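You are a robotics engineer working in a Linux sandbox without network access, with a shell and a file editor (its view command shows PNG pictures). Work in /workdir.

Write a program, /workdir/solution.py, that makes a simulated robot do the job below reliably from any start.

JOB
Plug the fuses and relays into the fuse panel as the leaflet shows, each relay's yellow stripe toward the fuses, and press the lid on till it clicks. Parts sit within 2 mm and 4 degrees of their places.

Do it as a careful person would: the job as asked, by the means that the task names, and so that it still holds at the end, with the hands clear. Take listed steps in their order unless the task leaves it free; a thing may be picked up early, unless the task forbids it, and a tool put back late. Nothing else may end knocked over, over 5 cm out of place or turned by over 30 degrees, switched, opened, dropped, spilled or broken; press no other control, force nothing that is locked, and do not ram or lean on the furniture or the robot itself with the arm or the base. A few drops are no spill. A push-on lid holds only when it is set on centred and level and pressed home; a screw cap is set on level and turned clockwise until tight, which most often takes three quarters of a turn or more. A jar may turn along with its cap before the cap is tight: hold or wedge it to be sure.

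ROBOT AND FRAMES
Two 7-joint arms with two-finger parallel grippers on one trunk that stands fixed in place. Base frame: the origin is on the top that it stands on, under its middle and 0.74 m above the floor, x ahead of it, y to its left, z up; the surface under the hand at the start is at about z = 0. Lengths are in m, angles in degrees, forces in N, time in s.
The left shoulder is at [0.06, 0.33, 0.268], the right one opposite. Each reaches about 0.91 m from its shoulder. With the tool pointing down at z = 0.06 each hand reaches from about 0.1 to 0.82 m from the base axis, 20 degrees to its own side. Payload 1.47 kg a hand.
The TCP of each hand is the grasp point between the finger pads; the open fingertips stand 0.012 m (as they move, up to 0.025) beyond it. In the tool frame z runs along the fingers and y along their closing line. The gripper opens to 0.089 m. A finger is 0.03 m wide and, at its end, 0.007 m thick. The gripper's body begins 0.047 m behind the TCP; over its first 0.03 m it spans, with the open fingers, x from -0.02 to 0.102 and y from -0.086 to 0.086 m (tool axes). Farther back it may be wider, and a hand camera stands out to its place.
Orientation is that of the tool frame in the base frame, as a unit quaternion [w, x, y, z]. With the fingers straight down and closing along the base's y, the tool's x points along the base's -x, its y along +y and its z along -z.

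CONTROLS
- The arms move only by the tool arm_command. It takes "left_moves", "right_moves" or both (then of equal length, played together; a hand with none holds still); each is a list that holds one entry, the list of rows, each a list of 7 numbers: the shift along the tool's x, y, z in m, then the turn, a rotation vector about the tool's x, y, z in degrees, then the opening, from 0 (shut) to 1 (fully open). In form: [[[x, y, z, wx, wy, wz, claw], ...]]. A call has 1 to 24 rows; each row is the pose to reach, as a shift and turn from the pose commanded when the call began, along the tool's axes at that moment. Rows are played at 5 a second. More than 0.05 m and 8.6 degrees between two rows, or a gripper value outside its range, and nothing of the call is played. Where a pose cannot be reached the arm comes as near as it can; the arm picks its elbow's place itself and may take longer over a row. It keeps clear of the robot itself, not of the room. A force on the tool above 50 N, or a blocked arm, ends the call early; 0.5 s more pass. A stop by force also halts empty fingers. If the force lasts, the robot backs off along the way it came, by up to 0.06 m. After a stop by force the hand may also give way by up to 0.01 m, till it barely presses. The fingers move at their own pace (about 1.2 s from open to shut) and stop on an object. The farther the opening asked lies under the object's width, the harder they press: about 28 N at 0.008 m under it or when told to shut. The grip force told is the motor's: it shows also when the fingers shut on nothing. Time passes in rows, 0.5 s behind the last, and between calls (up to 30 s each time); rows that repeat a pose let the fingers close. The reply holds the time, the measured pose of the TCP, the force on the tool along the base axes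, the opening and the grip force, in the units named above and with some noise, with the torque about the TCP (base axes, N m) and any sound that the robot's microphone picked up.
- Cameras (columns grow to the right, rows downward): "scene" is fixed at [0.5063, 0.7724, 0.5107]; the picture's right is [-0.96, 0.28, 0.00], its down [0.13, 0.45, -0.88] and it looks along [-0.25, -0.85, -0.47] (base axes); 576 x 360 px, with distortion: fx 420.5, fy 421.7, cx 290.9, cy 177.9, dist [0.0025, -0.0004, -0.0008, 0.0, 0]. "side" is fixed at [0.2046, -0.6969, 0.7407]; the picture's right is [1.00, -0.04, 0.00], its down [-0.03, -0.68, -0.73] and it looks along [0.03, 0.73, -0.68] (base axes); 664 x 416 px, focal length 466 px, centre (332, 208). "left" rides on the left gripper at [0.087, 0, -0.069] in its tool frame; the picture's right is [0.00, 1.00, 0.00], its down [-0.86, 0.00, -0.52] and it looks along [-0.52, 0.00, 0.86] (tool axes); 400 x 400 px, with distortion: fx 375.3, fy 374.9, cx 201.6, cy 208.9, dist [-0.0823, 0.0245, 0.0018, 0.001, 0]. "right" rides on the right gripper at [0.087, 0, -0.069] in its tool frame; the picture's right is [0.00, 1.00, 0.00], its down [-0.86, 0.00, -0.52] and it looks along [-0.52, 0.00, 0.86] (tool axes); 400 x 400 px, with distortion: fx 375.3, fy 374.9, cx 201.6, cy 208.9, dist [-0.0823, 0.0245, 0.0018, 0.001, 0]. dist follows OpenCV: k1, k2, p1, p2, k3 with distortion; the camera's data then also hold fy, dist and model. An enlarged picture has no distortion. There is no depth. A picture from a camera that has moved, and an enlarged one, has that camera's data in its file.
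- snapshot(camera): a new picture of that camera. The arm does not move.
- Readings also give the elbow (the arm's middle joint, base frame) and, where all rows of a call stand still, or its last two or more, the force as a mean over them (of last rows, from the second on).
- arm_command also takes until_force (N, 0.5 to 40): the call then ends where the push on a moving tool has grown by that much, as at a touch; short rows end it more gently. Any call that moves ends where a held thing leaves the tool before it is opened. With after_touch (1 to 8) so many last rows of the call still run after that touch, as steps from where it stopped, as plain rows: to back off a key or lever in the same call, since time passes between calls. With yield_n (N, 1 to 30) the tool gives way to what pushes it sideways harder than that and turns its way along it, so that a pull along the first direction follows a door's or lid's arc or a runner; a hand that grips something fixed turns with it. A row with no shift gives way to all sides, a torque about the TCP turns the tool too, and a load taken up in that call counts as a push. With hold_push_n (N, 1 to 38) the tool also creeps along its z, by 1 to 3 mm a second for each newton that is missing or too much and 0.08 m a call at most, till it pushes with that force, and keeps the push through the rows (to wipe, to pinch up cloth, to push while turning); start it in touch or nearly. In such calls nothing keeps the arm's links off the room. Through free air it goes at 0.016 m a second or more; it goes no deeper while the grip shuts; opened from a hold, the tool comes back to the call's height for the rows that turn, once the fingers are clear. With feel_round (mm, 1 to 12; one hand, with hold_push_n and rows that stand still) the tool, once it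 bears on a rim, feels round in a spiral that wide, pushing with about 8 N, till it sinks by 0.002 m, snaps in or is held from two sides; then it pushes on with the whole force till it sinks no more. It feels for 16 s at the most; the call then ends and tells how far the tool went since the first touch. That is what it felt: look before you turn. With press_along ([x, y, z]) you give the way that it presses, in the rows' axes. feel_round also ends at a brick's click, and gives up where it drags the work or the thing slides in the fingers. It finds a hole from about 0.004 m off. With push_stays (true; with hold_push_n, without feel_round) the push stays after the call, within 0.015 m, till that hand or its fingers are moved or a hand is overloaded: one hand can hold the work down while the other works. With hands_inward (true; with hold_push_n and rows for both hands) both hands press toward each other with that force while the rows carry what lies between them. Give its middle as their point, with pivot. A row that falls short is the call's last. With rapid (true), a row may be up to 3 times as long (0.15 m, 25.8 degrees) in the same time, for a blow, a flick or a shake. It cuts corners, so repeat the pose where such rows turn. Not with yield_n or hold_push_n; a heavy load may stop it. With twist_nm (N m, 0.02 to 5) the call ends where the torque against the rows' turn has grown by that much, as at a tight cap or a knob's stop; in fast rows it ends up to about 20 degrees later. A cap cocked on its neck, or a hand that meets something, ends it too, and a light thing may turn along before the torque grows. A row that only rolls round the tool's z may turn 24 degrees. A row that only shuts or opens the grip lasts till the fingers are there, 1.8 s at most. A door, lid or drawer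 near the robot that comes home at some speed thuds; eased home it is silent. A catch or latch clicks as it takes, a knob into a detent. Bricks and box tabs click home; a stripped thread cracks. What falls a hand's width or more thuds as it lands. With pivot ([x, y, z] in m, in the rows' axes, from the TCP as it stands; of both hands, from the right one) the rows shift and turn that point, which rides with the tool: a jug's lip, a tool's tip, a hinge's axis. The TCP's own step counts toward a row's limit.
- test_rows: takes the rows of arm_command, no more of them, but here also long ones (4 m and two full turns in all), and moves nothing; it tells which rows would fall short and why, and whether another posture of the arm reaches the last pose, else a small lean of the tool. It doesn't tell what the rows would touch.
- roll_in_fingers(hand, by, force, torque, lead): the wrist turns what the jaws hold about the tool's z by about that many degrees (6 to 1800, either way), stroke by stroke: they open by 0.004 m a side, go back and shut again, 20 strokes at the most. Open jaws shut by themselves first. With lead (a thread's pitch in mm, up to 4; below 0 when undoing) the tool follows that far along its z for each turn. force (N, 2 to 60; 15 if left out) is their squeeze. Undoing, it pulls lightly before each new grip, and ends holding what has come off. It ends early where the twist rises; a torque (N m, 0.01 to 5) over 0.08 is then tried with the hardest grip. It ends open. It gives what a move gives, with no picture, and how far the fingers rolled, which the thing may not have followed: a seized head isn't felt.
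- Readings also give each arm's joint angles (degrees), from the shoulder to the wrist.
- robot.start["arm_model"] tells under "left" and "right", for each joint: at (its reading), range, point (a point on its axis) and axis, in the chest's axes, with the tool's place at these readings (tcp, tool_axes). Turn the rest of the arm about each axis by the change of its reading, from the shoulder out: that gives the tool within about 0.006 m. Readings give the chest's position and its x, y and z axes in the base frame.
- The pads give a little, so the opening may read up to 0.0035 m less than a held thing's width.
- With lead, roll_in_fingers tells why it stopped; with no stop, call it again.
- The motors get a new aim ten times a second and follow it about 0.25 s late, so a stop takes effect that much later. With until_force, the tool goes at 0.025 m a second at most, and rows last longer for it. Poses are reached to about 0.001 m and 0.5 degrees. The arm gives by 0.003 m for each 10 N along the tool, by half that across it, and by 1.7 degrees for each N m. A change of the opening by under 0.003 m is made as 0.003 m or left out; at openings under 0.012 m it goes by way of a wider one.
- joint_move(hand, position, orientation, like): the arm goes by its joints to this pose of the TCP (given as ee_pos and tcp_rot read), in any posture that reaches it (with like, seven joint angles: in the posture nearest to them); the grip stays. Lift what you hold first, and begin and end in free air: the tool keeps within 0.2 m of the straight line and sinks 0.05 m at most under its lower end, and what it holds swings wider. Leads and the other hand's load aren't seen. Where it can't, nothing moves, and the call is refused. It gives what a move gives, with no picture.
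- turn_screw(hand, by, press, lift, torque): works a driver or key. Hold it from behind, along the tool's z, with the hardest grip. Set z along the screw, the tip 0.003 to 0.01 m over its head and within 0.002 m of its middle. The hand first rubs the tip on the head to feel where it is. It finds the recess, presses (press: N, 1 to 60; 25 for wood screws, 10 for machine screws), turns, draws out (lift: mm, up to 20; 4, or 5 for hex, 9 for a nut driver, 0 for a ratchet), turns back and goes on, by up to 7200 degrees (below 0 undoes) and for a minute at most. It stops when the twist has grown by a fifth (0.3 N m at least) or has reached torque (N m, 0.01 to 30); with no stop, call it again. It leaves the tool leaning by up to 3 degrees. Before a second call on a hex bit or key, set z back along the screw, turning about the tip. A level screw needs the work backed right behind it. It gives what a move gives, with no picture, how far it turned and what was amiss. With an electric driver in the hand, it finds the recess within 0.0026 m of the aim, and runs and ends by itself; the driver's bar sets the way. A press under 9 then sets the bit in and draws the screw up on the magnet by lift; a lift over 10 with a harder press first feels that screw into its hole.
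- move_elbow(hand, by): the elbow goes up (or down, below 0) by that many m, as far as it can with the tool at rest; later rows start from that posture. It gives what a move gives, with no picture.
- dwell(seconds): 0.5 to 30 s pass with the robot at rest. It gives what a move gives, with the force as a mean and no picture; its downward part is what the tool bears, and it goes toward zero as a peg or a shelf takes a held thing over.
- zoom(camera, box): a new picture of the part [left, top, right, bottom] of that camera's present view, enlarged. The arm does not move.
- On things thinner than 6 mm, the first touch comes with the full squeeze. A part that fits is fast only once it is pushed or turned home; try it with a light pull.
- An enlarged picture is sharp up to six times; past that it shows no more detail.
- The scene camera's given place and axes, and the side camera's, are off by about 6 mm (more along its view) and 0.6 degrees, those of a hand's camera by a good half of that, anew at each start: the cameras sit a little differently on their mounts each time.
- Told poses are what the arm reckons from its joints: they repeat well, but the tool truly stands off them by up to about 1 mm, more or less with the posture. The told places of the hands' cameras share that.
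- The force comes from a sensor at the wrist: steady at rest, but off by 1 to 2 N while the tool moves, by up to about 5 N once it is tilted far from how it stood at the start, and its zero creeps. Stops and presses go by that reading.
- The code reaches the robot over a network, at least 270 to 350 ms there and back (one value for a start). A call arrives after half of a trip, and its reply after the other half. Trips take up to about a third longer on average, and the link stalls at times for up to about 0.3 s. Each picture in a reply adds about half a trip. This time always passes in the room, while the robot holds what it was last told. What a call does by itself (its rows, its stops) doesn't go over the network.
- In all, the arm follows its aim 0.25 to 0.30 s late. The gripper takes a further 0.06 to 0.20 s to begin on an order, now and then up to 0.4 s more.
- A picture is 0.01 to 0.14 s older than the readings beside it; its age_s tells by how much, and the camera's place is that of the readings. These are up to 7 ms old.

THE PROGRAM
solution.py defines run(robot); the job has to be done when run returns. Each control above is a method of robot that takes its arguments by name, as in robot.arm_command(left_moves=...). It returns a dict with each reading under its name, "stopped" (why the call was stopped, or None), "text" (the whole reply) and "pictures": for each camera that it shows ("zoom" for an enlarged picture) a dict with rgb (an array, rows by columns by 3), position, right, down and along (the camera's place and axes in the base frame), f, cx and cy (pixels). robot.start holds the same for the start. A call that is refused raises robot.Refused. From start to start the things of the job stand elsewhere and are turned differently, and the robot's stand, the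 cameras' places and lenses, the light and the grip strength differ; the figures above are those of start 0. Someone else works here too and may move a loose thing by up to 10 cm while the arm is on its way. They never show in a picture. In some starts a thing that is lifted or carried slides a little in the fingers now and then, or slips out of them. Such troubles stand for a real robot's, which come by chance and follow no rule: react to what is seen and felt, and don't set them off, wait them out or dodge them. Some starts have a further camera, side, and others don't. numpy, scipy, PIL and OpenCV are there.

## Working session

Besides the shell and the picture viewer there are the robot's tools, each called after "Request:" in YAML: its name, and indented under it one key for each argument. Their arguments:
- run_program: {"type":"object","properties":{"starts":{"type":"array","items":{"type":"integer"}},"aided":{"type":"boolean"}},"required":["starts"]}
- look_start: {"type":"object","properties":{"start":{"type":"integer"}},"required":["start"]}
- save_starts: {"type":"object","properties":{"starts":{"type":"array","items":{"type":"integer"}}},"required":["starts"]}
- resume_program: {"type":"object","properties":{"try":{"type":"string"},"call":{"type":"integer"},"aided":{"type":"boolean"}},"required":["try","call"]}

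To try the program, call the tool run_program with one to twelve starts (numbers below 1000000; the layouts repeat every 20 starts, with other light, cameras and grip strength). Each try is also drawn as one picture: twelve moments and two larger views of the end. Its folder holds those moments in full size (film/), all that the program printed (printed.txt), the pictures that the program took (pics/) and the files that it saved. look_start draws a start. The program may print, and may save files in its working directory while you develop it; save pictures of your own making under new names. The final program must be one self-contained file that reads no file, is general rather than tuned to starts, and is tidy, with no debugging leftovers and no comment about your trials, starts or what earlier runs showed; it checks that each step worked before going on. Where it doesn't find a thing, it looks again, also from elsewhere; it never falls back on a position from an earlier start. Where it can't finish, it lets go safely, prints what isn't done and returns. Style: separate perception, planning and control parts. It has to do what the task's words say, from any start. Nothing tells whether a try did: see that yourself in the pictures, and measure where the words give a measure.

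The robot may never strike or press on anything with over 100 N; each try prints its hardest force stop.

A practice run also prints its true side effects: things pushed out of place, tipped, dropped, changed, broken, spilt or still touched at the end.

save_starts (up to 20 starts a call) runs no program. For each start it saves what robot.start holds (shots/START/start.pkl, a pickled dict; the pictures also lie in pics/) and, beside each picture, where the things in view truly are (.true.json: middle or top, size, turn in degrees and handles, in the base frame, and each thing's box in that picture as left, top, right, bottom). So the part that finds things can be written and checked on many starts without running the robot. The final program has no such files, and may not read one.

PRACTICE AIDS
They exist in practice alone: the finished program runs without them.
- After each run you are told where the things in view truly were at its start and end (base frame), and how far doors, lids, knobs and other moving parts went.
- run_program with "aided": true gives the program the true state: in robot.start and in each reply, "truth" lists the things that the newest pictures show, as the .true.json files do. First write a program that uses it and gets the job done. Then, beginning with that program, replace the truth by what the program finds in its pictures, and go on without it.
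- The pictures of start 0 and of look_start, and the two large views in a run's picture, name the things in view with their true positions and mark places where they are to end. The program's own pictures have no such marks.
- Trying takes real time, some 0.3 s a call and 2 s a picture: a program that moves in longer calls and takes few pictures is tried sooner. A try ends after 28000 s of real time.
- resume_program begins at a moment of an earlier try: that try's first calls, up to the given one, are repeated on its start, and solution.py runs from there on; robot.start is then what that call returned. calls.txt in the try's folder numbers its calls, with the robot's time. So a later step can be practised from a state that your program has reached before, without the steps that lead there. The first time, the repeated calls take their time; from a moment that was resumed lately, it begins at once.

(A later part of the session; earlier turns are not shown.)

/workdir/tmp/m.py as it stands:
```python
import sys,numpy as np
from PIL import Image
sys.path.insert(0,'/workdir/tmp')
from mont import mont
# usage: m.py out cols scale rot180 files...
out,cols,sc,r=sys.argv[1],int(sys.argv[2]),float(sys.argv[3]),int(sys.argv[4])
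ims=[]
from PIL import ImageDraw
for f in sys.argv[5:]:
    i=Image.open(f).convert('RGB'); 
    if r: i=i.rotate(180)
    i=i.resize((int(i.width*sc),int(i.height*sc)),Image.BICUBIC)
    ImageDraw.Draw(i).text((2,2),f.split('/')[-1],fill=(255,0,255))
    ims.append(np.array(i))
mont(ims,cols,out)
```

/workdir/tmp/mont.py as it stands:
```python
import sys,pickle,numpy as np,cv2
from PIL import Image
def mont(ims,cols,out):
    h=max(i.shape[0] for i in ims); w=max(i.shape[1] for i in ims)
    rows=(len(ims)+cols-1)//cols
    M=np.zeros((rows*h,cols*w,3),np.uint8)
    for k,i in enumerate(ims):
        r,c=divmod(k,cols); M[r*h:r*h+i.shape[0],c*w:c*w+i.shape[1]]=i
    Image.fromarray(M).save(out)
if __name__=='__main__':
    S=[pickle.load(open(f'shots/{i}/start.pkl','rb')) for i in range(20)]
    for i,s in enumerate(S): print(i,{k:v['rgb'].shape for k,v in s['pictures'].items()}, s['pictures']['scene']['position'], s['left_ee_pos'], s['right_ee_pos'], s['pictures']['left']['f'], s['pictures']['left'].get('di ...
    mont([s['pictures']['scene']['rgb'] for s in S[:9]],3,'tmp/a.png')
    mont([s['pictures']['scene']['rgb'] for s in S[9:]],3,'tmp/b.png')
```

Request:
run_program:
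  starts: [0,1,2,3,4,5,6,7,8,9]
  aided: true

```text
start 0: the program ran to its end; ended at 32 s after 22 calls; force stops 0; side effects: none; picture: runs/004_start0/film.png
truly, at the start (base frame, m): maxi fuse middle [0.472, 0.114, 0.004], turned -44.0 degrees; maxi fuse middle [0.456, 0.228, 0.004], turned -180.0 degrees; maxi fuse middle [0.362, 0.309, 0.004], turned -51.0 degrees; maxi fuse middle [0.089, 0.062, 0.004], turned 164.0 degrees; maxi fuse middle [0.196, 0.205, 0.004], turned 136.0 degrees; maxi fuse middle [0.4, 0.105, 0.004], turned 137.0 degrees; plug-in relay middle [0.173, -0.29, 0.014], turned -91.0 degrees; plug-in relay middle [0.457, -0.324, 0.014], turned -85.0 degrees; plug-in relay middle [0.225, 0.014, 0.014], turned 19.0 degrees; plug-in relay middle [0.212, -0.131, 0.014], turned 17.0 degrees; fuse panel lid middle [0.428, -0.055, 0.031], turned -92.0 degrees; fuse leaflet middle [0.639, -0.127, 0.133], turned -87.0 degrees
truly, at the end (base frame, m): maxi fuse middle [0.472, 0.114, 0.004], turned -44.0 degrees; maxi fuse middle [0.456, 0.228, 0.004], turned -180.0 degrees; maxi fuse middle [0.362, 0.309, 0.004], turned -51.0 degrees; maxi fuse middle [0.089, 0.062, 0.004], turned 164.0 degrees; maxi fuse middle [0.196, 0.205, 0.004], turned 136.0 degrees; maxi fuse middle [0.4, 0.105, 0.004], turned 137.0 degrees; plug-in relay middle [0.173, -0.29, 0.014], turned -91.0 degrees; plug-in relay middle [0.457, -0.324, 0.014], turned -85.0 degrees; plug-in relay middle [0.225, 0.014, 0.014], turned 19.0 degrees; plug-in relay middle [0.212, -0.131, 0.014], turned 17.0 degrees; fuse panel lid middle [0.428, -0.055, 0.031], turned -92.0 degrees; fuse leaflet middle [0.639, -0.127, 0.133], turned -87.0 degrees; trailer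 hub middle [0.29, 0.585, 0.03], turned -90.0 degrees
left 0.38 0.33 [-0.0002 -0.0006  0.0002] [ 108.6  -31.5  -85.4   89.5  -18.1  121.2 -153.6]
left 0.2 0.3 [-0.0001  0.0002  0.    ] [  70.9  -48.8  -41.   123.3   -8.8  119.9 -135.8]
left 0.2 0.0 [ 0.0001 -0.0008 -0.0002] [  88.2   -6.   -39.   102.7   19.7  102.2 -129.3]
left 0.36 0.0 [-0.0001 -0.0005  0.0005] [  65.1   28.4  -47.    65.9   34.   121.8 -152.7]
right 0.38 0.33 [-0.0002  0.0002  0.0004] [ 114.8  -51.1  -73.5   87.5  -29.   129.1 -136.5]
right 0.2 0.3 [-0.0005 -0.0001 -0.0004] [  86.6  -60.8  -45.3  122.7  -12.7  123.1 -120.1]
right 0.2 0.0 [0.0002 0.     0.0004] [ 123.   -15.4  -67.   103.4   12.    99.3 -120.8]
right 0.36 0.0 [ 0.0002  0.0002 -0.0001] [ 173.1  -35.8 -112.9   68.4   -6.6  112.8 -121.1]
[ 0.     -0.0003  0.0003] [ 157.    48.4 -140.3  126.1   25.9   74.6 -171.4]

start 1: the program ran to its end; ended at 36 s after 22 calls; force stops 0; side effects: none; picture: runs/004_start1/film.png
truly, at the start (base frame, m): maxi fuse middle [0.262, 0.075, 0.01], turned 86.0 degrees; maxi fuse middle [0.331, 0.072, 0.004], turned -101.0 degrees; maxi fuse middle [0.106, -0.112, 0.004], turned -44.0 degrees; maxi fuse middle [0.349, 0.293, 0.004], turned 14.0 degrees; maxi fuse middle [0.439, 0.146, 0.004], turned -75.0 degrees; maxi fuse middle [0.376, 0.187, 0.004], turned -127.0 degrees; plug-in relay middle [0.123, -0.171, 0.014], turned -80.0 degrees; plug-in relay middle [0.4, -0.392, 0.014], turned -138.0 degrees; plug-in relay middle [0.34, -0.279, 0.014], turned 117.0 degrees; plug-in relay middle [0.409, -0.282, 0.014], turned 4.0 degrees; fuse panel lid middle [0.413, -0.075, 0.031], turned -94.0 degrees; fuse leaflet middle [0.6, -0.074, 0.133], turned -89.0 degrees
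truly, at the end (base frame, m): maxi fuse middle [0.262, 0.075, 0.01], turned 86.0 degrees; maxi fuse middle [0.331, 0.072, 0.004], turned -101.0 degrees; maxi fuse middle [0.106, -0.112, 0.004], turned -44.0 degrees; maxi fuse middle [0.349, 0.293, 0.004], turned 14.0 degrees; maxi fuse middle [0.439, 0.146, 0.004], turned -75.0 degrees; maxi fuse middle [0.376, 0.187, 0.004], turned -127.0 degrees; plug-in relay middle [0.123, -0.171, 0.014], turned -80.0 degrees; plug-in relay middle [0.4, -0.392, 0.014], turned -138.0 degrees; plug-in relay middle [0.34, -0.279, 0.014], turned 117.0 degrees; plug-in relay middle [0.409, -0.282, 0.014], turned 4.0 degrees; fuse panel lid middle [0.413, -0.075, 0.031], turned -94.0 degrees; fuse leaflet middle [0.6, -0.074, 0.133], turned -89.0 degrees; trailer hub middle [0.24, 0.585, 0.03], turned -90.0 degrees
left 0.38 0.33 [0.0001 0.0002 0.0001] [ 114.4  -49.6  -74.7   87.5  -28.1  128.5 -138.3]
left 0.2 0.3 [-0.001  -0.0003  0.0003] [  85.4  -59.4  -45.1  122.7  -12.2  122.8 -121.7]
left 0.2 0.0 [ 0.0006 -0.0007  0.0002] [ 120.   -13.1  -65.6  103.1   13.7   99.9 -122.8]
left 0.36 0.0 [-0.0005 -0.0009 -0.0001] [  72.7   34.7  -63.7   64.7   42.   126.4 -158. ]
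right 0.38 0.33 [-0.0011 -0.0008  0.    ] [ 107.6  -28.4  -86.8   90.1  -16.6  120.2 -156.2]
right 0.2 0.3 [0.0003 0.0006 0.0001] [  71.6  -48.7  -41.3  123.2   -8.8  120.1 -135.3]
right 0.2 0.0 [-0.0002 -0.0012 -0.0006] [  89.1   -6.5  -39.9  103.1   19.5  102.1 -129.1]
right 0.36 0.0 [-0.0003 -0.0005  0.0005] [  65.7   28.6  -48.1   66.    34.3  122.  -152.8]
[ 0.     -0.0003 -0.0004] [  88.2  -34.   -25.3  123.3  -32.7   80.8 -111. ]

start 2: the program ran to its end; ended at 35 s after 22 calls; force stops 0; side effects: none; picture: runs/004_start2/film.png
truly, at the start (base frame, m): maxi fuse middle [0.426, -0.204, 0.004], turned 117.0 degrees; maxi fuse middle [0.169, -0.081, 0.004], turned -120.0 degrees; maxi fuse middle [0.222, -0.183, 0.004], turned 13.0 degrees; maxi fuse middle [0.422, 0.199, 0.004], turned 65.0 degrees; maxi fuse middle [0.094, -0.007, 0.004], turned 58.0 degrees; maxi fuse middle [0.477, -0.145, 0.004], turned 123.0 degrees; plug-in relay middle [0.423, -0.443, 0.014], turned 10.0 degrees; plug-in relay middle [0.461, -0.29, 0.014], turned 65.0 degrees; plug-in relay middle [0.232, -0.076, 0.014], turned 158.0 degrees; plug-in relay middle [0.156, -0.288, 0.014], turned -18.0 degrees; fuse panel lid middle [0.436, 0.004, 0.031], turned 85.0 degrees; fuse leaflet middle [0.648, -0.081, 0.133], turned -88.0 degrees
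truly, at the end (base frame, m): maxi fuse middle [0.426, -0.204, 0.004], turned 117.0 degrees; maxi fuse middle [0.169, -0.081, 0.004], turned -120.0 degrees; maxi fuse middle [0.222, -0.183, 0.004], turned 13.0 degrees; maxi fuse middle [0.422, 0.199, 0.004], turned 65.0 degrees; maxi fuse middle [0.094, -0.007, 0.004], turned 58.0 degrees; maxi fuse middle [0.477, -0.145, 0.004], turned 123.0 degrees; plug-in relay middle [0.423, -0.443, 0.014], turned 10.0 degrees; plug-in relay middle [0.461, -0.29, 0.014], turned 65.0 degrees; plug-in relay middle [0.232, -0.076, 0.014], turned 158.0 degrees; plug-in relay middle [0.156, -0.288, 0.014], turned -18.0 degrees; fuse panel lid middle [0.436, 0.004, 0.031], turned 85.0 degrees; trailer hub middle [0.29, 0.535, 0.03], turned -90.0 degrees; fuse leaflet middle [0.648, -0.081, 0.133], turned -88.0 degrees
left 0.38 0.33 [ 0.0005 -0.0011  0.0002] [ 112.7  -44.7  -77.6   88.1  -25.6  126.2 -142.2]
left 0.2 0.3 [-0.     -0.0004  0.0002] [  81.8  -56.3  -44.4  122.8  -11.4  121.9 -125.5]
left 0.2 0.0 [0.0004 0.0009 0.0003] [ 108.8   -9.7  -57.   103.2   16.6  101.  -126. ]
left 0.36 0.0 [ 0.0006  0.0009 -0.0006] [  71.3   33.2  -60.4   65.1   40.1  125.3 -157. ]
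right 0.38 0.33 [0.0005 0.0002 0.0003] [ 113.2  -45.7  -77.2   87.7  -26.1  126.9 -141.4]
right 0.2 0.3 [-0.0003 -0.0003  0.0002] [  82.6  -56.9  -44.7  122.7  -11.6  122.3 -124.7]
right 0.2 0.0 [-0.0001 -0.0001  0.0004] [ 110.8   -9.8  -58.8  103.    16.5  100.9 -125.8]
right 0.36 0.0 [0.0001 0.0005 0.0001] [  71.4   33.7  -61.    64.7   40.9  125.8 -157.2]
[ 0.0002 -0.0002  0.0001] [ 100.9  -35.2  -39.3  118.7  -39.7   82.3 -111.6]

start 3: the program ran to its end; ended at 33 s after 22 calls; force stops 0; side effects: none; picture: runs/004_start3/film.png
truly, at the start (base frame, m): maxi fuse middle [0.146, -0.037, 0.004], turned 126.0 degrees; maxi fuse middle [0.146, 0.161, 0.004], turned -72.0 degrees; maxi fuse middle [0.232, 0.179, 0.004], turned -4.0 degrees; maxi fuse middle [0.333, -0.018, 0.005], turned 59.0 degrees; maxi fuse middle [0.205, -0.255, 0.004], turned -148.0 degrees; maxi fuse middle [0.445, 0.053, 0.004], turned 131.0 degrees; plug-in relay middle [0.408, -0.24, 0.014], turned -25.0 degrees; plug-in relay middle [0.452, -0.315, 0.014], turned 151.0 degrees; plug-in relay middle [0.215, -0.132, 0.014], turned -147.0 degrees; plug-in relay middle [0.26, -0.498, 0.014], turned 0.0 degrees; fuse panel lid middle [0.44, -0.092, 0.031], turned -95.0 degrees; fuse leaflet middle [0.633, -0.168, 0.133], turned -91.0 degrees
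truly, at the end (base frame, m): maxi fuse middle [0.146, -0.037, 0.004], turned 126.0 degrees; maxi fuse middle [0.146, 0.161, 0.004], turned -72.0 degrees; maxi fuse middle [0.232, 0.179, 0.004], turned -4.0 degrees; maxi fuse middle [0.333, -0.018, 0.005], turned 59.0 degrees; maxi fuse middle [0.205, -0.255, 0.004], turned -148.0 degrees; maxi fuse middle [0.445, 0.053, 0.004], turned 131.0 degrees; plug-in relay middle [0.408, -0.24, 0.014], turned -25.0 degrees; plug-in relay middle [0.452, -0.315, 0.014], turned 151.0 degrees; plug-in relay middle [0.215, -0.132, 0.014], turned -147.0 degrees; plug-in relay middle [0.26, -0.498, 0.014], turned 0.0 degrees; fuse panel lid middle [0.44, -0.092, 0.031], turned -95.0 degrees; trailer hub middle [0.29, 0.485, 0.03], turned -90.0 degrees; fuse leaflet middle [0.633, -0.168, 0.133], turned -91.0 degrees
left 0.38 0.33 [0.0001 0.     0.0003] [ 117.8   -9.1 -111.8   90.6   -5.   116.8 -173.1]
left 0.2 0.3 [-0.0006  0.0002 -0.0006] [  62.   -43.6  -37.2  123.7   -6.5  118.9 -143. ]
left 0.2 0.0 [0.0003 0.0012 0.0007] [  74.8   -5.5  -26.9  102.8   20.9  102.8 -130.5]
left 0.36 0.0 [ 0.0002  0.0013 -0.0009] [  58.6   25.3  -35.8   67.1   29.6  119.4 -149.8]
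right 0.38 0.33 [-0.0004 -0.0009  0.0007] [-108.4  -28.9   87.2   89.6   16.5  120.6  155.8]
right 0.2 0.3 [-0.0003  0.     -0.0006] [-66.3 -52.4  43.1 122.1  14.6 125.4 142. ]
right 0.2 0.0 [-0.0005 -0.0068 -0.0001] [-74.8 -71.9  52.7  93.6  62.2 154.7 175.3]
right 0.36 0.0 [-0.0862 -0.0069  0.0005] [-89.4 -70.1  56.8  81.2  69.  155.2 175.5]
[-0.0775  0.0527 -0.0078] [-74.9 -85.5  33.3 114.   54.7 135.3 153.4]

start 4: the program ran to its end; ended at 38 s after 22 calls; force stops 0; side effects: none; picture: runs/004_start4/film.png
truly, at the start (base frame, m): maxi fuse middle [0.159, 0.059, 0.004], turned 3.0 degrees; maxi fuse middle [0.165, -0.089, 0.004], turned -64.0 degrees; maxi fuse middle [0.459, 0.196, 0.004], turned -31.0 degrees; maxi fuse middle [0.135, 0.128, 0.004], turned 111.0 degrees; maxi fuse middle [0.452, 0.129, 0.004], turned 64.0 degrees; maxi fuse middle [0.215, 0.111, 0.004], turned -97.0 degrees; plug-in relay middle [0.282, 0.075, 0.015], turned 173.0 degrees; plug-in relay middle [0.231, -0.374, 0.014], turned 94.0 degrees; plug-in relay middle [0.155, -0.254, 0.014], turned 173.0 degrees; plug-in relay middle [0.497, -0.247, 0.014], turned 45.0 degrees; fuse panel lid middle [0.43, -0.077, 0.031], turned -87.0 degrees; fuse leaflet middle [0.646, -0.047, 0.133], turned -91.0 degrees
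truly, at the end (base frame, m): maxi fuse middle [0.159, 0.059, 0.004], turned 3.0 degrees; maxi fuse middle [0.165, -0.089, 0.004], turned -64.0 degrees; maxi fuse middle [0.459, 0.196, 0.004], turned -31.0 degrees; maxi fuse middle [0.135, 0.128, 0.004], turned 111.0 degrees; maxi fuse middle [0.452, 0.129, 0.004], turned 64.0 degrees; maxi fuse middle [0.215, 0.111, 0.004], turned -97.0 degrees; plug-in relay middle [0.282, 0.075, 0.015], turned 173.0 degrees; plug-in relay middle [0.231, -0.374, 0.014], turned 94.0 degrees; plug-in relay middle [0.155, -0.254, 0.014], turned 173.0 degrees; plug-in relay middle [0.497, -0.247, 0.014], turned 45.0 degrees; fuse panel lid middle [0.43, -0.077, 0.031], turned -87.0 degrees; fuse leaflet middle [0.646, -0.047, 0.133], turned -91.0 degrees; trailer hub middle [0.29, 0.585, 0.03], turned -90.0 degrees
left 0.38 0.33 [ 0.0001 -0.0002 -0.0006] [ 118.1   -8.8 -112.4   90.9   -4.7  116.6 -173.3]
left 0.2 0.3 [ 0.0005 -0.0007  0.0004] [  62.2  -43.2  -37.2  123.3   -6.5  119.  -143.1]
left 0.2 0.0 [0.0005 0.0003 0.0004] [  74.9   -5.5  -26.8  102.8   20.8  102.6 -130.6]
left 0.36 0.0 [ 0.0001 -0.0003  0.0008] [  59.    25.8  -36.5   66.3   30.1  119.9 -149.8]
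right 0.38 0.33 [-0.0009 -0.0005 -0.0009] [ 107.   -26.2  -88.2   90.5  -15.2  119.3 -158.5]
right 0.2 0.3 [0.0008 0.     0.0001] [  69.7  -47.8  -40.6  123.3   -8.5  119.7 -137.2]
right 0.2 0.0 [-0.     -0.0001  0.0001] [  86.5   -6.3  -37.4  103.    19.7  102.  -129.6]
right 0.36 0.0 [ 0.0002 -0.0011  0.    ] [  64.3   27.6  -45.4   66.5   33.1  121.2 -152.6]
[-0.0001 -0.0004 -0.0005] [  88.5  -24.4  -31.1  116.2  -30.4   75.9 -116. ]

start 5: the program ran to its end; ended at 34 s after 22 calls; force stops 0; side effects: none; picture: runs/004_start5/film.png
truly, at the start (base frame, m): maxi fuse middle [0.348, 0.01, 0.004], turned -72.0 degrees; maxi fuse middle [0.278, 0.123, 0.008], turned -1.0 degrees; maxi fuse middle [0.464, 0.06, 0.004], turned -168.0 degrees; maxi fuse middle [0.256, 0.37, 0.004], turned -36.0 degrees; maxi fuse middle [0.454, -0.026, 0.004], turned 4.0 degrees; maxi fuse middle [0.29, -0.122, 0.006], turned 0.0 degrees; plug-in relay middle [0.37, -0.05, 0.014], turned 54.0 degrees; plug-in relay middle [0.164, 0.065, 0.014], turned -82.0 degrees; plug-in relay middle [0.379, -0.249, 0.014], turned -74.0 degrees; plug-in relay middle [0.162, -0.078, 0.014], turned 170.0 degrees; fuse panel lid middle [0.417, 0.222, 0.031], turned -87.0 degrees; fuse leaflet middle [0.599, 0.024, 0.133], turned -89.0 degrees
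truly, at the end (base frame, m): maxi fuse middle [0.348, 0.01, 0.004], turned -72.0 degrees; maxi fuse middle [0.278, 0.123, 0.008], turned -1.0 degrees; maxi fuse middle [0.464, 0.06, 0.004], turned -168.0 degrees; maxi fuse middle [0.256, 0.37, 0.004], turned -36.0 degrees; maxi fuse middle [0.454, -0.026, 0.004], turned 4.0 degrees; maxi fuse middle [0.29, -0.122, 0.006], turned 0.0 degrees; plug-in relay middle [0.37, -0.05, 0.014], turned 54.0 degrees; plug-in relay middle [0.164, 0.065, 0.014], turned -82.0 degrees; plug-in relay middle [0.379, -0.249, 0.014], turned -74.0 degrees; plug-in relay middle [0.162, -0.078, 0.014], turned 170.0 degrees; fuse panel lid middle [0.417, 0.222, 0.031], turned -87.0 degrees; fuse leaflet middle [0.599, 0.024, 0.133], turned -89.0 degrees; trailer hub middle [0.24, 0.635, 0.03], turned -90.0 degrees
left 0.38 0.33 [ 0.0001 -0.0001 -0.0007] [ 118.5   -8.6 -113.1   90.9   -4.5  116.5 -173.4]
left 0.2 0.3 [-0.0003  0.0005 -0.0009] [  62.2  -43.4  -37.4  123.6   -6.6  119.1 -142.9]
left 0.2 0.0 [0.0005 0.0007 0.0004] [  74.9   -5.3  -27.   102.6   20.8  102.9 -130.5]
left 0.36 0.0 [ 0.0001 -0.0003  0.0007] [  58.7   25.9  -36.1   66.2   29.9  120.  -149.5]
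right 0.38 0.33 [0.0003 0.     0.0002] [ 113.2  -47.4  -75.9   87.9  -26.9  127.2 -140.1]
right 0.2 0.3 [-0.     -0.0003 -0.0003] [  83.5  -58.2  -44.8  122.8  -11.9  122.3 -123.7]
right 0.2 0.0 [0.0002 0.0001 0.    ] [ 115.1  -11.2  -62.   103.1   15.3  100.5 -124.5]
right 0.36 0.0 [ 0.0001  0.0002 -0.0009] [  72.3   34.3  -62.9   64.9   41.5  126.1 -157.9]
[-0.0009 -0.0007 -0.0001] [ 160.6   37.5 -122.4  111.2   20.    74.3 -146.2]

start 6: the program ran to its end; ended at 35 s after 22 calls; force stops 0; side effects: none; picture: runs/004_start6/film.png
truly, at the start (base frame, m): maxi fuse middle [0.16, 0.247, 0.004], turned -24.0 degrees; maxi fuse middle [0.169, 0.141, 0.004], turned -60.0 degrees; maxi fuse middle [0.235, 0.104, 0.004], turned 91.0 degrees; maxi fuse middle [0.418, 0.19, 0.004], turned 161.0 degrees; maxi fuse middle [0.427, 0.289, 0.004], turned 124.0 degrees; maxi fuse middle [0.214, 0.032, 0.004], turned -60.0 degrees; plug-in relay middle [0.103, -0.109, 0.014], turned 141.0 degrees; plug-in relay middle [0.404, -0.103, 0.014], turned 126.0 degrees; plug-in relay middle [0.207, -0.167, 0.014], turned 125.0 degrees; plug-in relay middle [0.258, -0.084, 0.014], turned -89.0 degrees; fuse panel lid middle [0.431, 0.044, 0.031], turned -91.0 degrees; fuse leaflet middle [0.625, -0.023, 0.133], turned -89.0 degrees
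truly, at the end (base frame, m): maxi fuse middle [0.16, 0.247, 0.004], turned -24.0 degrees; maxi fuse middle [0.169, 0.141, 0.004], turned -60.0 degrees; maxi fuse middle [0.235, 0.104, 0.004], turned 91.0 degrees; maxi fuse middle [0.418, 0.19, 0.004], turned 161.0 degrees; maxi fuse middle [0.427, 0.289, 0.004], turned 124.0 degrees; maxi fuse middle [0.214, 0.032, 0.004], turned -60.0 degrees; plug-in relay middle [0.103, -0.109, 0.014], turned 141.0 degrees; plug-in relay middle [0.404, -0.103, 0.014], turned 126.0 degrees; plug-in relay middle [0.207, -0.167, 0.014], turned 125.0 degrees; plug-in relay middle [0.258, -0.084, 0.014], turned -89.0 degrees; fuse panel lid middle [0.431, 0.044, 0.031], turned -91.0 degrees; fuse leaflet middle [0.625, -0.023, 0.133], turned -89.0 degrees
left 0.38 0.33 [0.0003 0.     0.0008] [ 108.1  -27.9  -87.6   89.7  -16.3  120.2 -156.6]
left 0.2 0.3 [-0.0002 -0.0006 -0.0004] [  70.9  -48.8  -40.8  123.5   -8.8  119.8 -135.7]
left 0.2 0.0 [-0.0001 -0.0001 -0.0003] [  88.1   -6.4  -38.8  103.1   19.5  101.9 -129.2]
left 0.36 0.0 [-0.0007 -0.0005 -0.0002] [  65.1   28.2  -46.8   66.2   33.9  121.6 -152.6]
right 0.38 0.33 [-0.0003  0.0003  0.0007] [ 115.5  -52.6  -72.5   87.3  -29.9  130.  -135.3]
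right 0.2 0.3 [-0.0009 -0.0007 -0.0003] [  87.8  -61.9  -45.3  122.7  -13.1  123.6 -118.7]
right 0.2 0.0 [ 0.0002 -0.0001  0.0004] [ 126.4  -17.5  -69.   103.3   10.3   99.2 -119.1]
right 0.36 0.0 [-0.0001  0.      0.    ] [ 173.2  -36.1 -112.7   68.2   -6.8  113.1 -121. ]
[ 0.0001 -0.001  -0.0003] [ 158.6   40.8 -127.9  116.    22.9   73.4 -155.1]

start 7: the program ran to its end; ended at 37 s after 22 calls; force stops 0; side effects: none; picture: runs/004_start7/film.png
truly, at the start (base frame, m): maxi fuse middle [0.345, 0.136, 0.004], turned 164.0 degrees; maxi fuse middle [0.409, 0.118, 0.004], turned 75.0 degrees; maxi fuse middle [0.371, 0.288, 0.004], turned 17.0 degrees; maxi fuse middle [0.395, 0.23, 0.004], turned 70.0 degrees; maxi fuse middle [0.144, 0.263, 0.004], turned -7.0 degrees; maxi fuse middle [0.276, 0.369, 0.004], turned 5.0 degrees; plug-in relay middle [0.162, -0.173, 0.014], turned -61.0 degrees; plug-in relay middle [0.394, -0.309, 0.014], turned 23.0 degrees; plug-in relay middle [0.428, -0.2, 0.014], turned -58.0 degrees; plug-in relay middle [0.22, -0.308, 0.014], turned 179.0 degrees; fuse panel lid middle [0.41, -0.031, 0.031], turned -93.0 degrees; fuse leaflet middle [0.592, -0.04, 0.133], turned -92.0 degrees
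truly, at the end (base frame, m): maxi fuse middle [0.345, 0.136, 0.004], turned 164.0 degrees; maxi fuse middle [0.409, 0.118, 0.004], turned 75.0 degrees; maxi fuse middle [0.371, 0.288, 0.004], turned 17.0 degrees; maxi fuse middle [0.395, 0.23, 0.004], turned 70.0 degrees; maxi fuse middle [0.144, 0.263, 0.004], turned -7.0 degrees; maxi fuse middle [0.276, 0.369, 0.004], turned 5.0 degrees; plug-in relay middle [0.162, -0.173, 0.014], turned -61.0 degrees; plug-in relay middle [0.394, -0.309, 0.014], turned 23.0 degrees; plug-in relay middle [0.428, -0.2, 0.014], turned -58.0 degrees; plug-in relay middle [0.22, -0.308, 0.014], turned 179.0 degrees; fuse panel lid middle [0.41, -0.031, 0.031], turned -93.0 degrees; fuse leaflet middle [0.592, -0.04, 0.133], turned -92.0 degrees; trailer hub middle [0.24, 0.635, 0.03], turned -90.0 degrees
left 0.38 0.33 [0.0003 0.0002 0.0003] [ 115.5  -52.4  -72.7   87.2  -29.9  129.9 -135.7]
left 0.2 0.3 [ 0.0001  0.0002 -0.0007] [  87.3  -60.9  -45.5  122.5  -12.9  123.3 -119.9]
left 0.2 0.0 [ 0.0012  0.0006 -0.0001] [ 125.8  -17.5  -68.7  103.6   10.5   98.9 -119.2]
left 0.36 0.0 [ 0.0003 -0.0006 -0.0004] [ 173.3  -35.9 -113.3   68.2   -6.3  112.9 -121.5]
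right 0.38 0.33 [-0.     -0.0003  0.0005] [ 112.7  -45.4  -77.1   88.1  -26.   126.5 -141.8]
right 0.2 0.3 [-0.0012 -0.0012 -0.0006] [  81.7  -56.9  -44.3  123.1  -11.5  122.1 -125.3]
right 0.2 0.0 [ 0.0008 -0.0008  0.0008] [ 111.2  -10.1  -59.1  103.    16.2  100.9 -125.6]
right 0.36 0.0 [-0.001  -0.0002  0.0006] [  71.8   33.3  -61.1   65.2   40.5  125.5 -157.1]
[-0.0001 -0.0006  0.0008] [ 104.3  -32.6  -34.   119.   -36.9   84.1 -103.6]

start 8: the program ran to its end; ended at 31 s after 22 calls; force stops 0; side effects: none; picture: runs/004_start8/film.png
truly, at the start (base frame, m): maxi fuse middle [0.178, 0.237, 0.004], turned 166.0 degrees; maxi fuse middle [0.144, -0.022, 0.004], turned 75.0 degrees; maxi fuse middle [0.491, 0.134, 0.004], turned -103.0 degrees; maxi fuse middle [0.252, 0.075, 0.004], turned 123.0 degrees; maxi fuse middle [0.227, -0.011, 0.004], turned 123.0 degrees; maxi fuse middle [0.428, 0.205, 0.004], turned -110.0 degrees; plug-in relay middle [0.437, -0.201, 0.014], turned 108.0 degrees; plug-in relay middle [0.359, -0.17, 0.014], turned -176.0 degrees; plug-in relay middle [0.215, -0.202, 0.014], turned 147.0 degrees; plug-in relay middle [0.533, -0.215, 0.014], turned -147.0 degrees; fuse panel lid middle [0.455, -0.05, 0.031], turned -90.0 degrees; fuse leaflet middle [0.636, 0.041, 0.133], turned -94.0 degrees
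truly, at the end (base frame, m): maxi fuse middle [0.178, 0.237, 0.004], turned 166.0 degrees; maxi fuse middle [0.144, -0.022, 0.004], turned 75.0 degrees; maxi fuse middle [0.491, 0.134, 0.004], turned -103.0 degrees; maxi fuse middle [0.252, 0.075, 0.004], turned 123.0 degrees; maxi fuse middle [0.227, -0.011, 0.004], turned 123.0 degrees; maxi fuse middle [0.428, 0.205, 0.004], turned -110.0 degrees; plug-in relay middle [0.437, -0.201, 0.014], turned 108.0 degrees; plug-in relay middle [0.359, -0.17, 0.014], turned -176.0 degrees; plug-in relay middle [0.215, -0.202, 0.014], turned 147.0 degrees; plug-in relay middle [0.533, -0.215, 0.014], turned -147.0 degrees; fuse panel lid middle [0.455, -0.05, 0.031], turned -90.0 degrees; fuse leaflet middle [0.636, 0.041, 0.133], turned -94.0 degrees; trailer hub middle [0.29, 0.585, 0.03], turned -90.0 degrees
left 0.38 0.33 [0.0009 0.     0.0006] [ 113.4  -47.6  -75.6   87.8  -27.2  127.3 -139.8]
left 0.2 0.3 [ 0.0008  0.0005 -0.0001] [  83.9  -58.2  -45.1  122.6  -12.   122.4 -123.4]
left 0.2 0.0 [ 0.0003  0.0009 -0.0006] [ 116.   -12.3  -62.4  103.6   14.6   99.9 -123.8]
left 0.36 0.0 [-0.      0.     -0.0007] [  72.6   34.5  -63.5   64.9   41.9  126.2 -158.1]
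right 0.38 0.33 [-0.0001  0.0002  0.0004] [ 107.9  -28.4  -87.    89.9  -16.6  120.2 -156.2]
right 0.2 0.3 [-0.0003 -0.0004 -0.0003] [  71.2  -49.1  -40.9  123.4   -9.   120.  -135.4]
right 0.2 0.0 [-0.0005  0.0005 -0.0006] [  88.6   -6.3  -39.3  102.9   19.5  102.  -129.1]
right 0.36 0.0 [ 0.0001  0.     -0.0007] [  65.7   28.6  -47.9   66.1   34.2  121.8 -152.9]
[ 0.0004 -0.0003  0.0007] [ 102.9  -10.5  -41.   104.4  -25.3   75.  -113.3]

start 9: the program ran to its end; ended at 36 s after 22 calls; force stops 0; side effects: none; picture: runs/004_start9/film.png
truly, at the start (base frame, m): maxi fuse middle [0.225, 0.088, 0.004], turned 66.0 degrees; maxi fuse middle [0.494, 0.189, 0.004], turned 36.0 degrees; maxi fuse middle [0.299, 0.279, 0.004], turned -99.0 degrees; maxi fuse middle [0.48, 0.124, 0.004], turned -54.0 degrees; maxi fuse middle [0.13, 0.086, 0.004], turned -72.0 degrees; maxi fuse middle [0.19, 0.162, 0.004], turned -154.0 degrees; plug-in relay middle [0.117, -0.223, 0.014], turned 172.0 degrees; plug-in relay middle [0.296, -0.182, 0.018], turned -152.0 degrees; plug-in relay middle [0.16, -0.031, 0.014], turned -121.0 degrees; plug-in relay middle [0.202, -0.248, 0.014], turned 36.0 degrees; fuse panel lid middle [0.444, -0.032, 0.031], turned -79.0 degrees; fuse leaflet middle [0.641, -0.085, 0.133], turned -87.0 degrees
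truly, at the end (base frame, m): maxi fuse middle [0.225, 0.088, 0.004], turned 66.0 degrees; maxi fuse middle [0.494, 0.189, 0.004], turned 36.0 degrees; maxi fuse middle [0.299, 0.279, 0.004], turned -99.0 degrees; maxi fuse middle [0.48, 0.124, 0.004], turned -54.0 degrees; maxi fuse middle [0.13, 0.086, 0.004], turned -72.0 degrees; maxi fuse middle [0.19, 0.162, 0.004], turned -154.0 degrees; plug-in relay middle [0.117, -0.223, 0.014], turned 172.0 degrees; plug-in relay middle [0.296, -0.182, 0.018], turned -152.0 degrees; plug-in relay middle [0.16, -0.031, 0.014], turned -121.0 degrees; plug-in relay middle [0.202, -0.248, 0.014], turned 36.0 degrees; fuse panel lid middle [0.444, -0.032, 0.031], turned -79.0 degrees; fuse leaflet middle [0.641, -0.085, 0.133], turned -87.0 degrees; trailer hub middle [0.29, 0.585, 0.03], turned -90.0 degrees
left 0.38 0.33 [0.0002 0.0001 0.0001] [ 114.3  -50.2  -74.    87.8  -28.7  128.5 -137.4]
left 0.2 0.3 [0.0004 0.0004 0.0002] [  86.1  -60.   -45.4  122.4  -12.5  123.  -120.9]
left 0.2 0.0 [ 0.0004 -0.0004  0.0004] [ 121.9  -14.6  -66.5  103.4   12.7   99.5 -121.7]
left 0.36 0.0 [ 0.0005 -0.0012 -0.0003] [  72.6   35.   -64.1   64.6   42.4  126.5 -158.2]
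right 0.38 0.33 [ 0.0001 -0.0007  0.0006] [ 112.8  -45.4  -77.3   87.9  -26.   126.7 -141.8]
right 0.2 0.3 [-0.0003 -0.0003 -0.0003] [  82.1  -56.7  -44.6  122.8  -11.5  122.1 -125.2]
right 0.2 0.0 [ 0.0003  0.0001 -0.0001] [ 109.6   -9.8  -57.6  103.3   16.6  100.7 -125.8]
right 0.36 0.0 [ 0.0003 -0.0002  0.0001] [  70.8   32.7  -59.2   65.1   39.7  125.  -156.4]
[ 0.0005 -0.0003 -0.0004] [  99.4  -36.2  -37.5  120.1  -39.8   82.5 -110.9]
```

```bash
cd /workdir; ls runs
```

```text
002_start1
003_start0
004_start0
004_start1
004_start2
004_start3
004_start4
004_start5
004_start6
004_start7
004_start8
004_start9
```

```bash
cd /workdir; ls runs/004_start1/pics | grep png | tr '\n' ' '; python3 tmp/m.py tmp/a.png 5 0.8 1 $(for i in 0 1 2 3 4 5 6 7 8 9; do ls runs/004_start$i/pics/*zoom.png; done); python3 tmp/m.py tmp/b.png 4 1 1 $(ls runs/004_start1/pics/0*_left.png | tail -4) $(ls runs/004_start1/pics/0*_right.png | tail -5|head -4) $(ls runs/004_start8/pics/0*_left.png | tail -4) $(ls runs/004_start8/pics/0*_right.png | tail -5|head -4)
```

```text
000_left.png 000_right.png 000_scene.png 000_side.png 005_left.png 008_left.png 010_left.png 013_left.png 017_right.png 019_right.png 022_right.png 024_right.png 027_right.png 028_zoom.png 
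```

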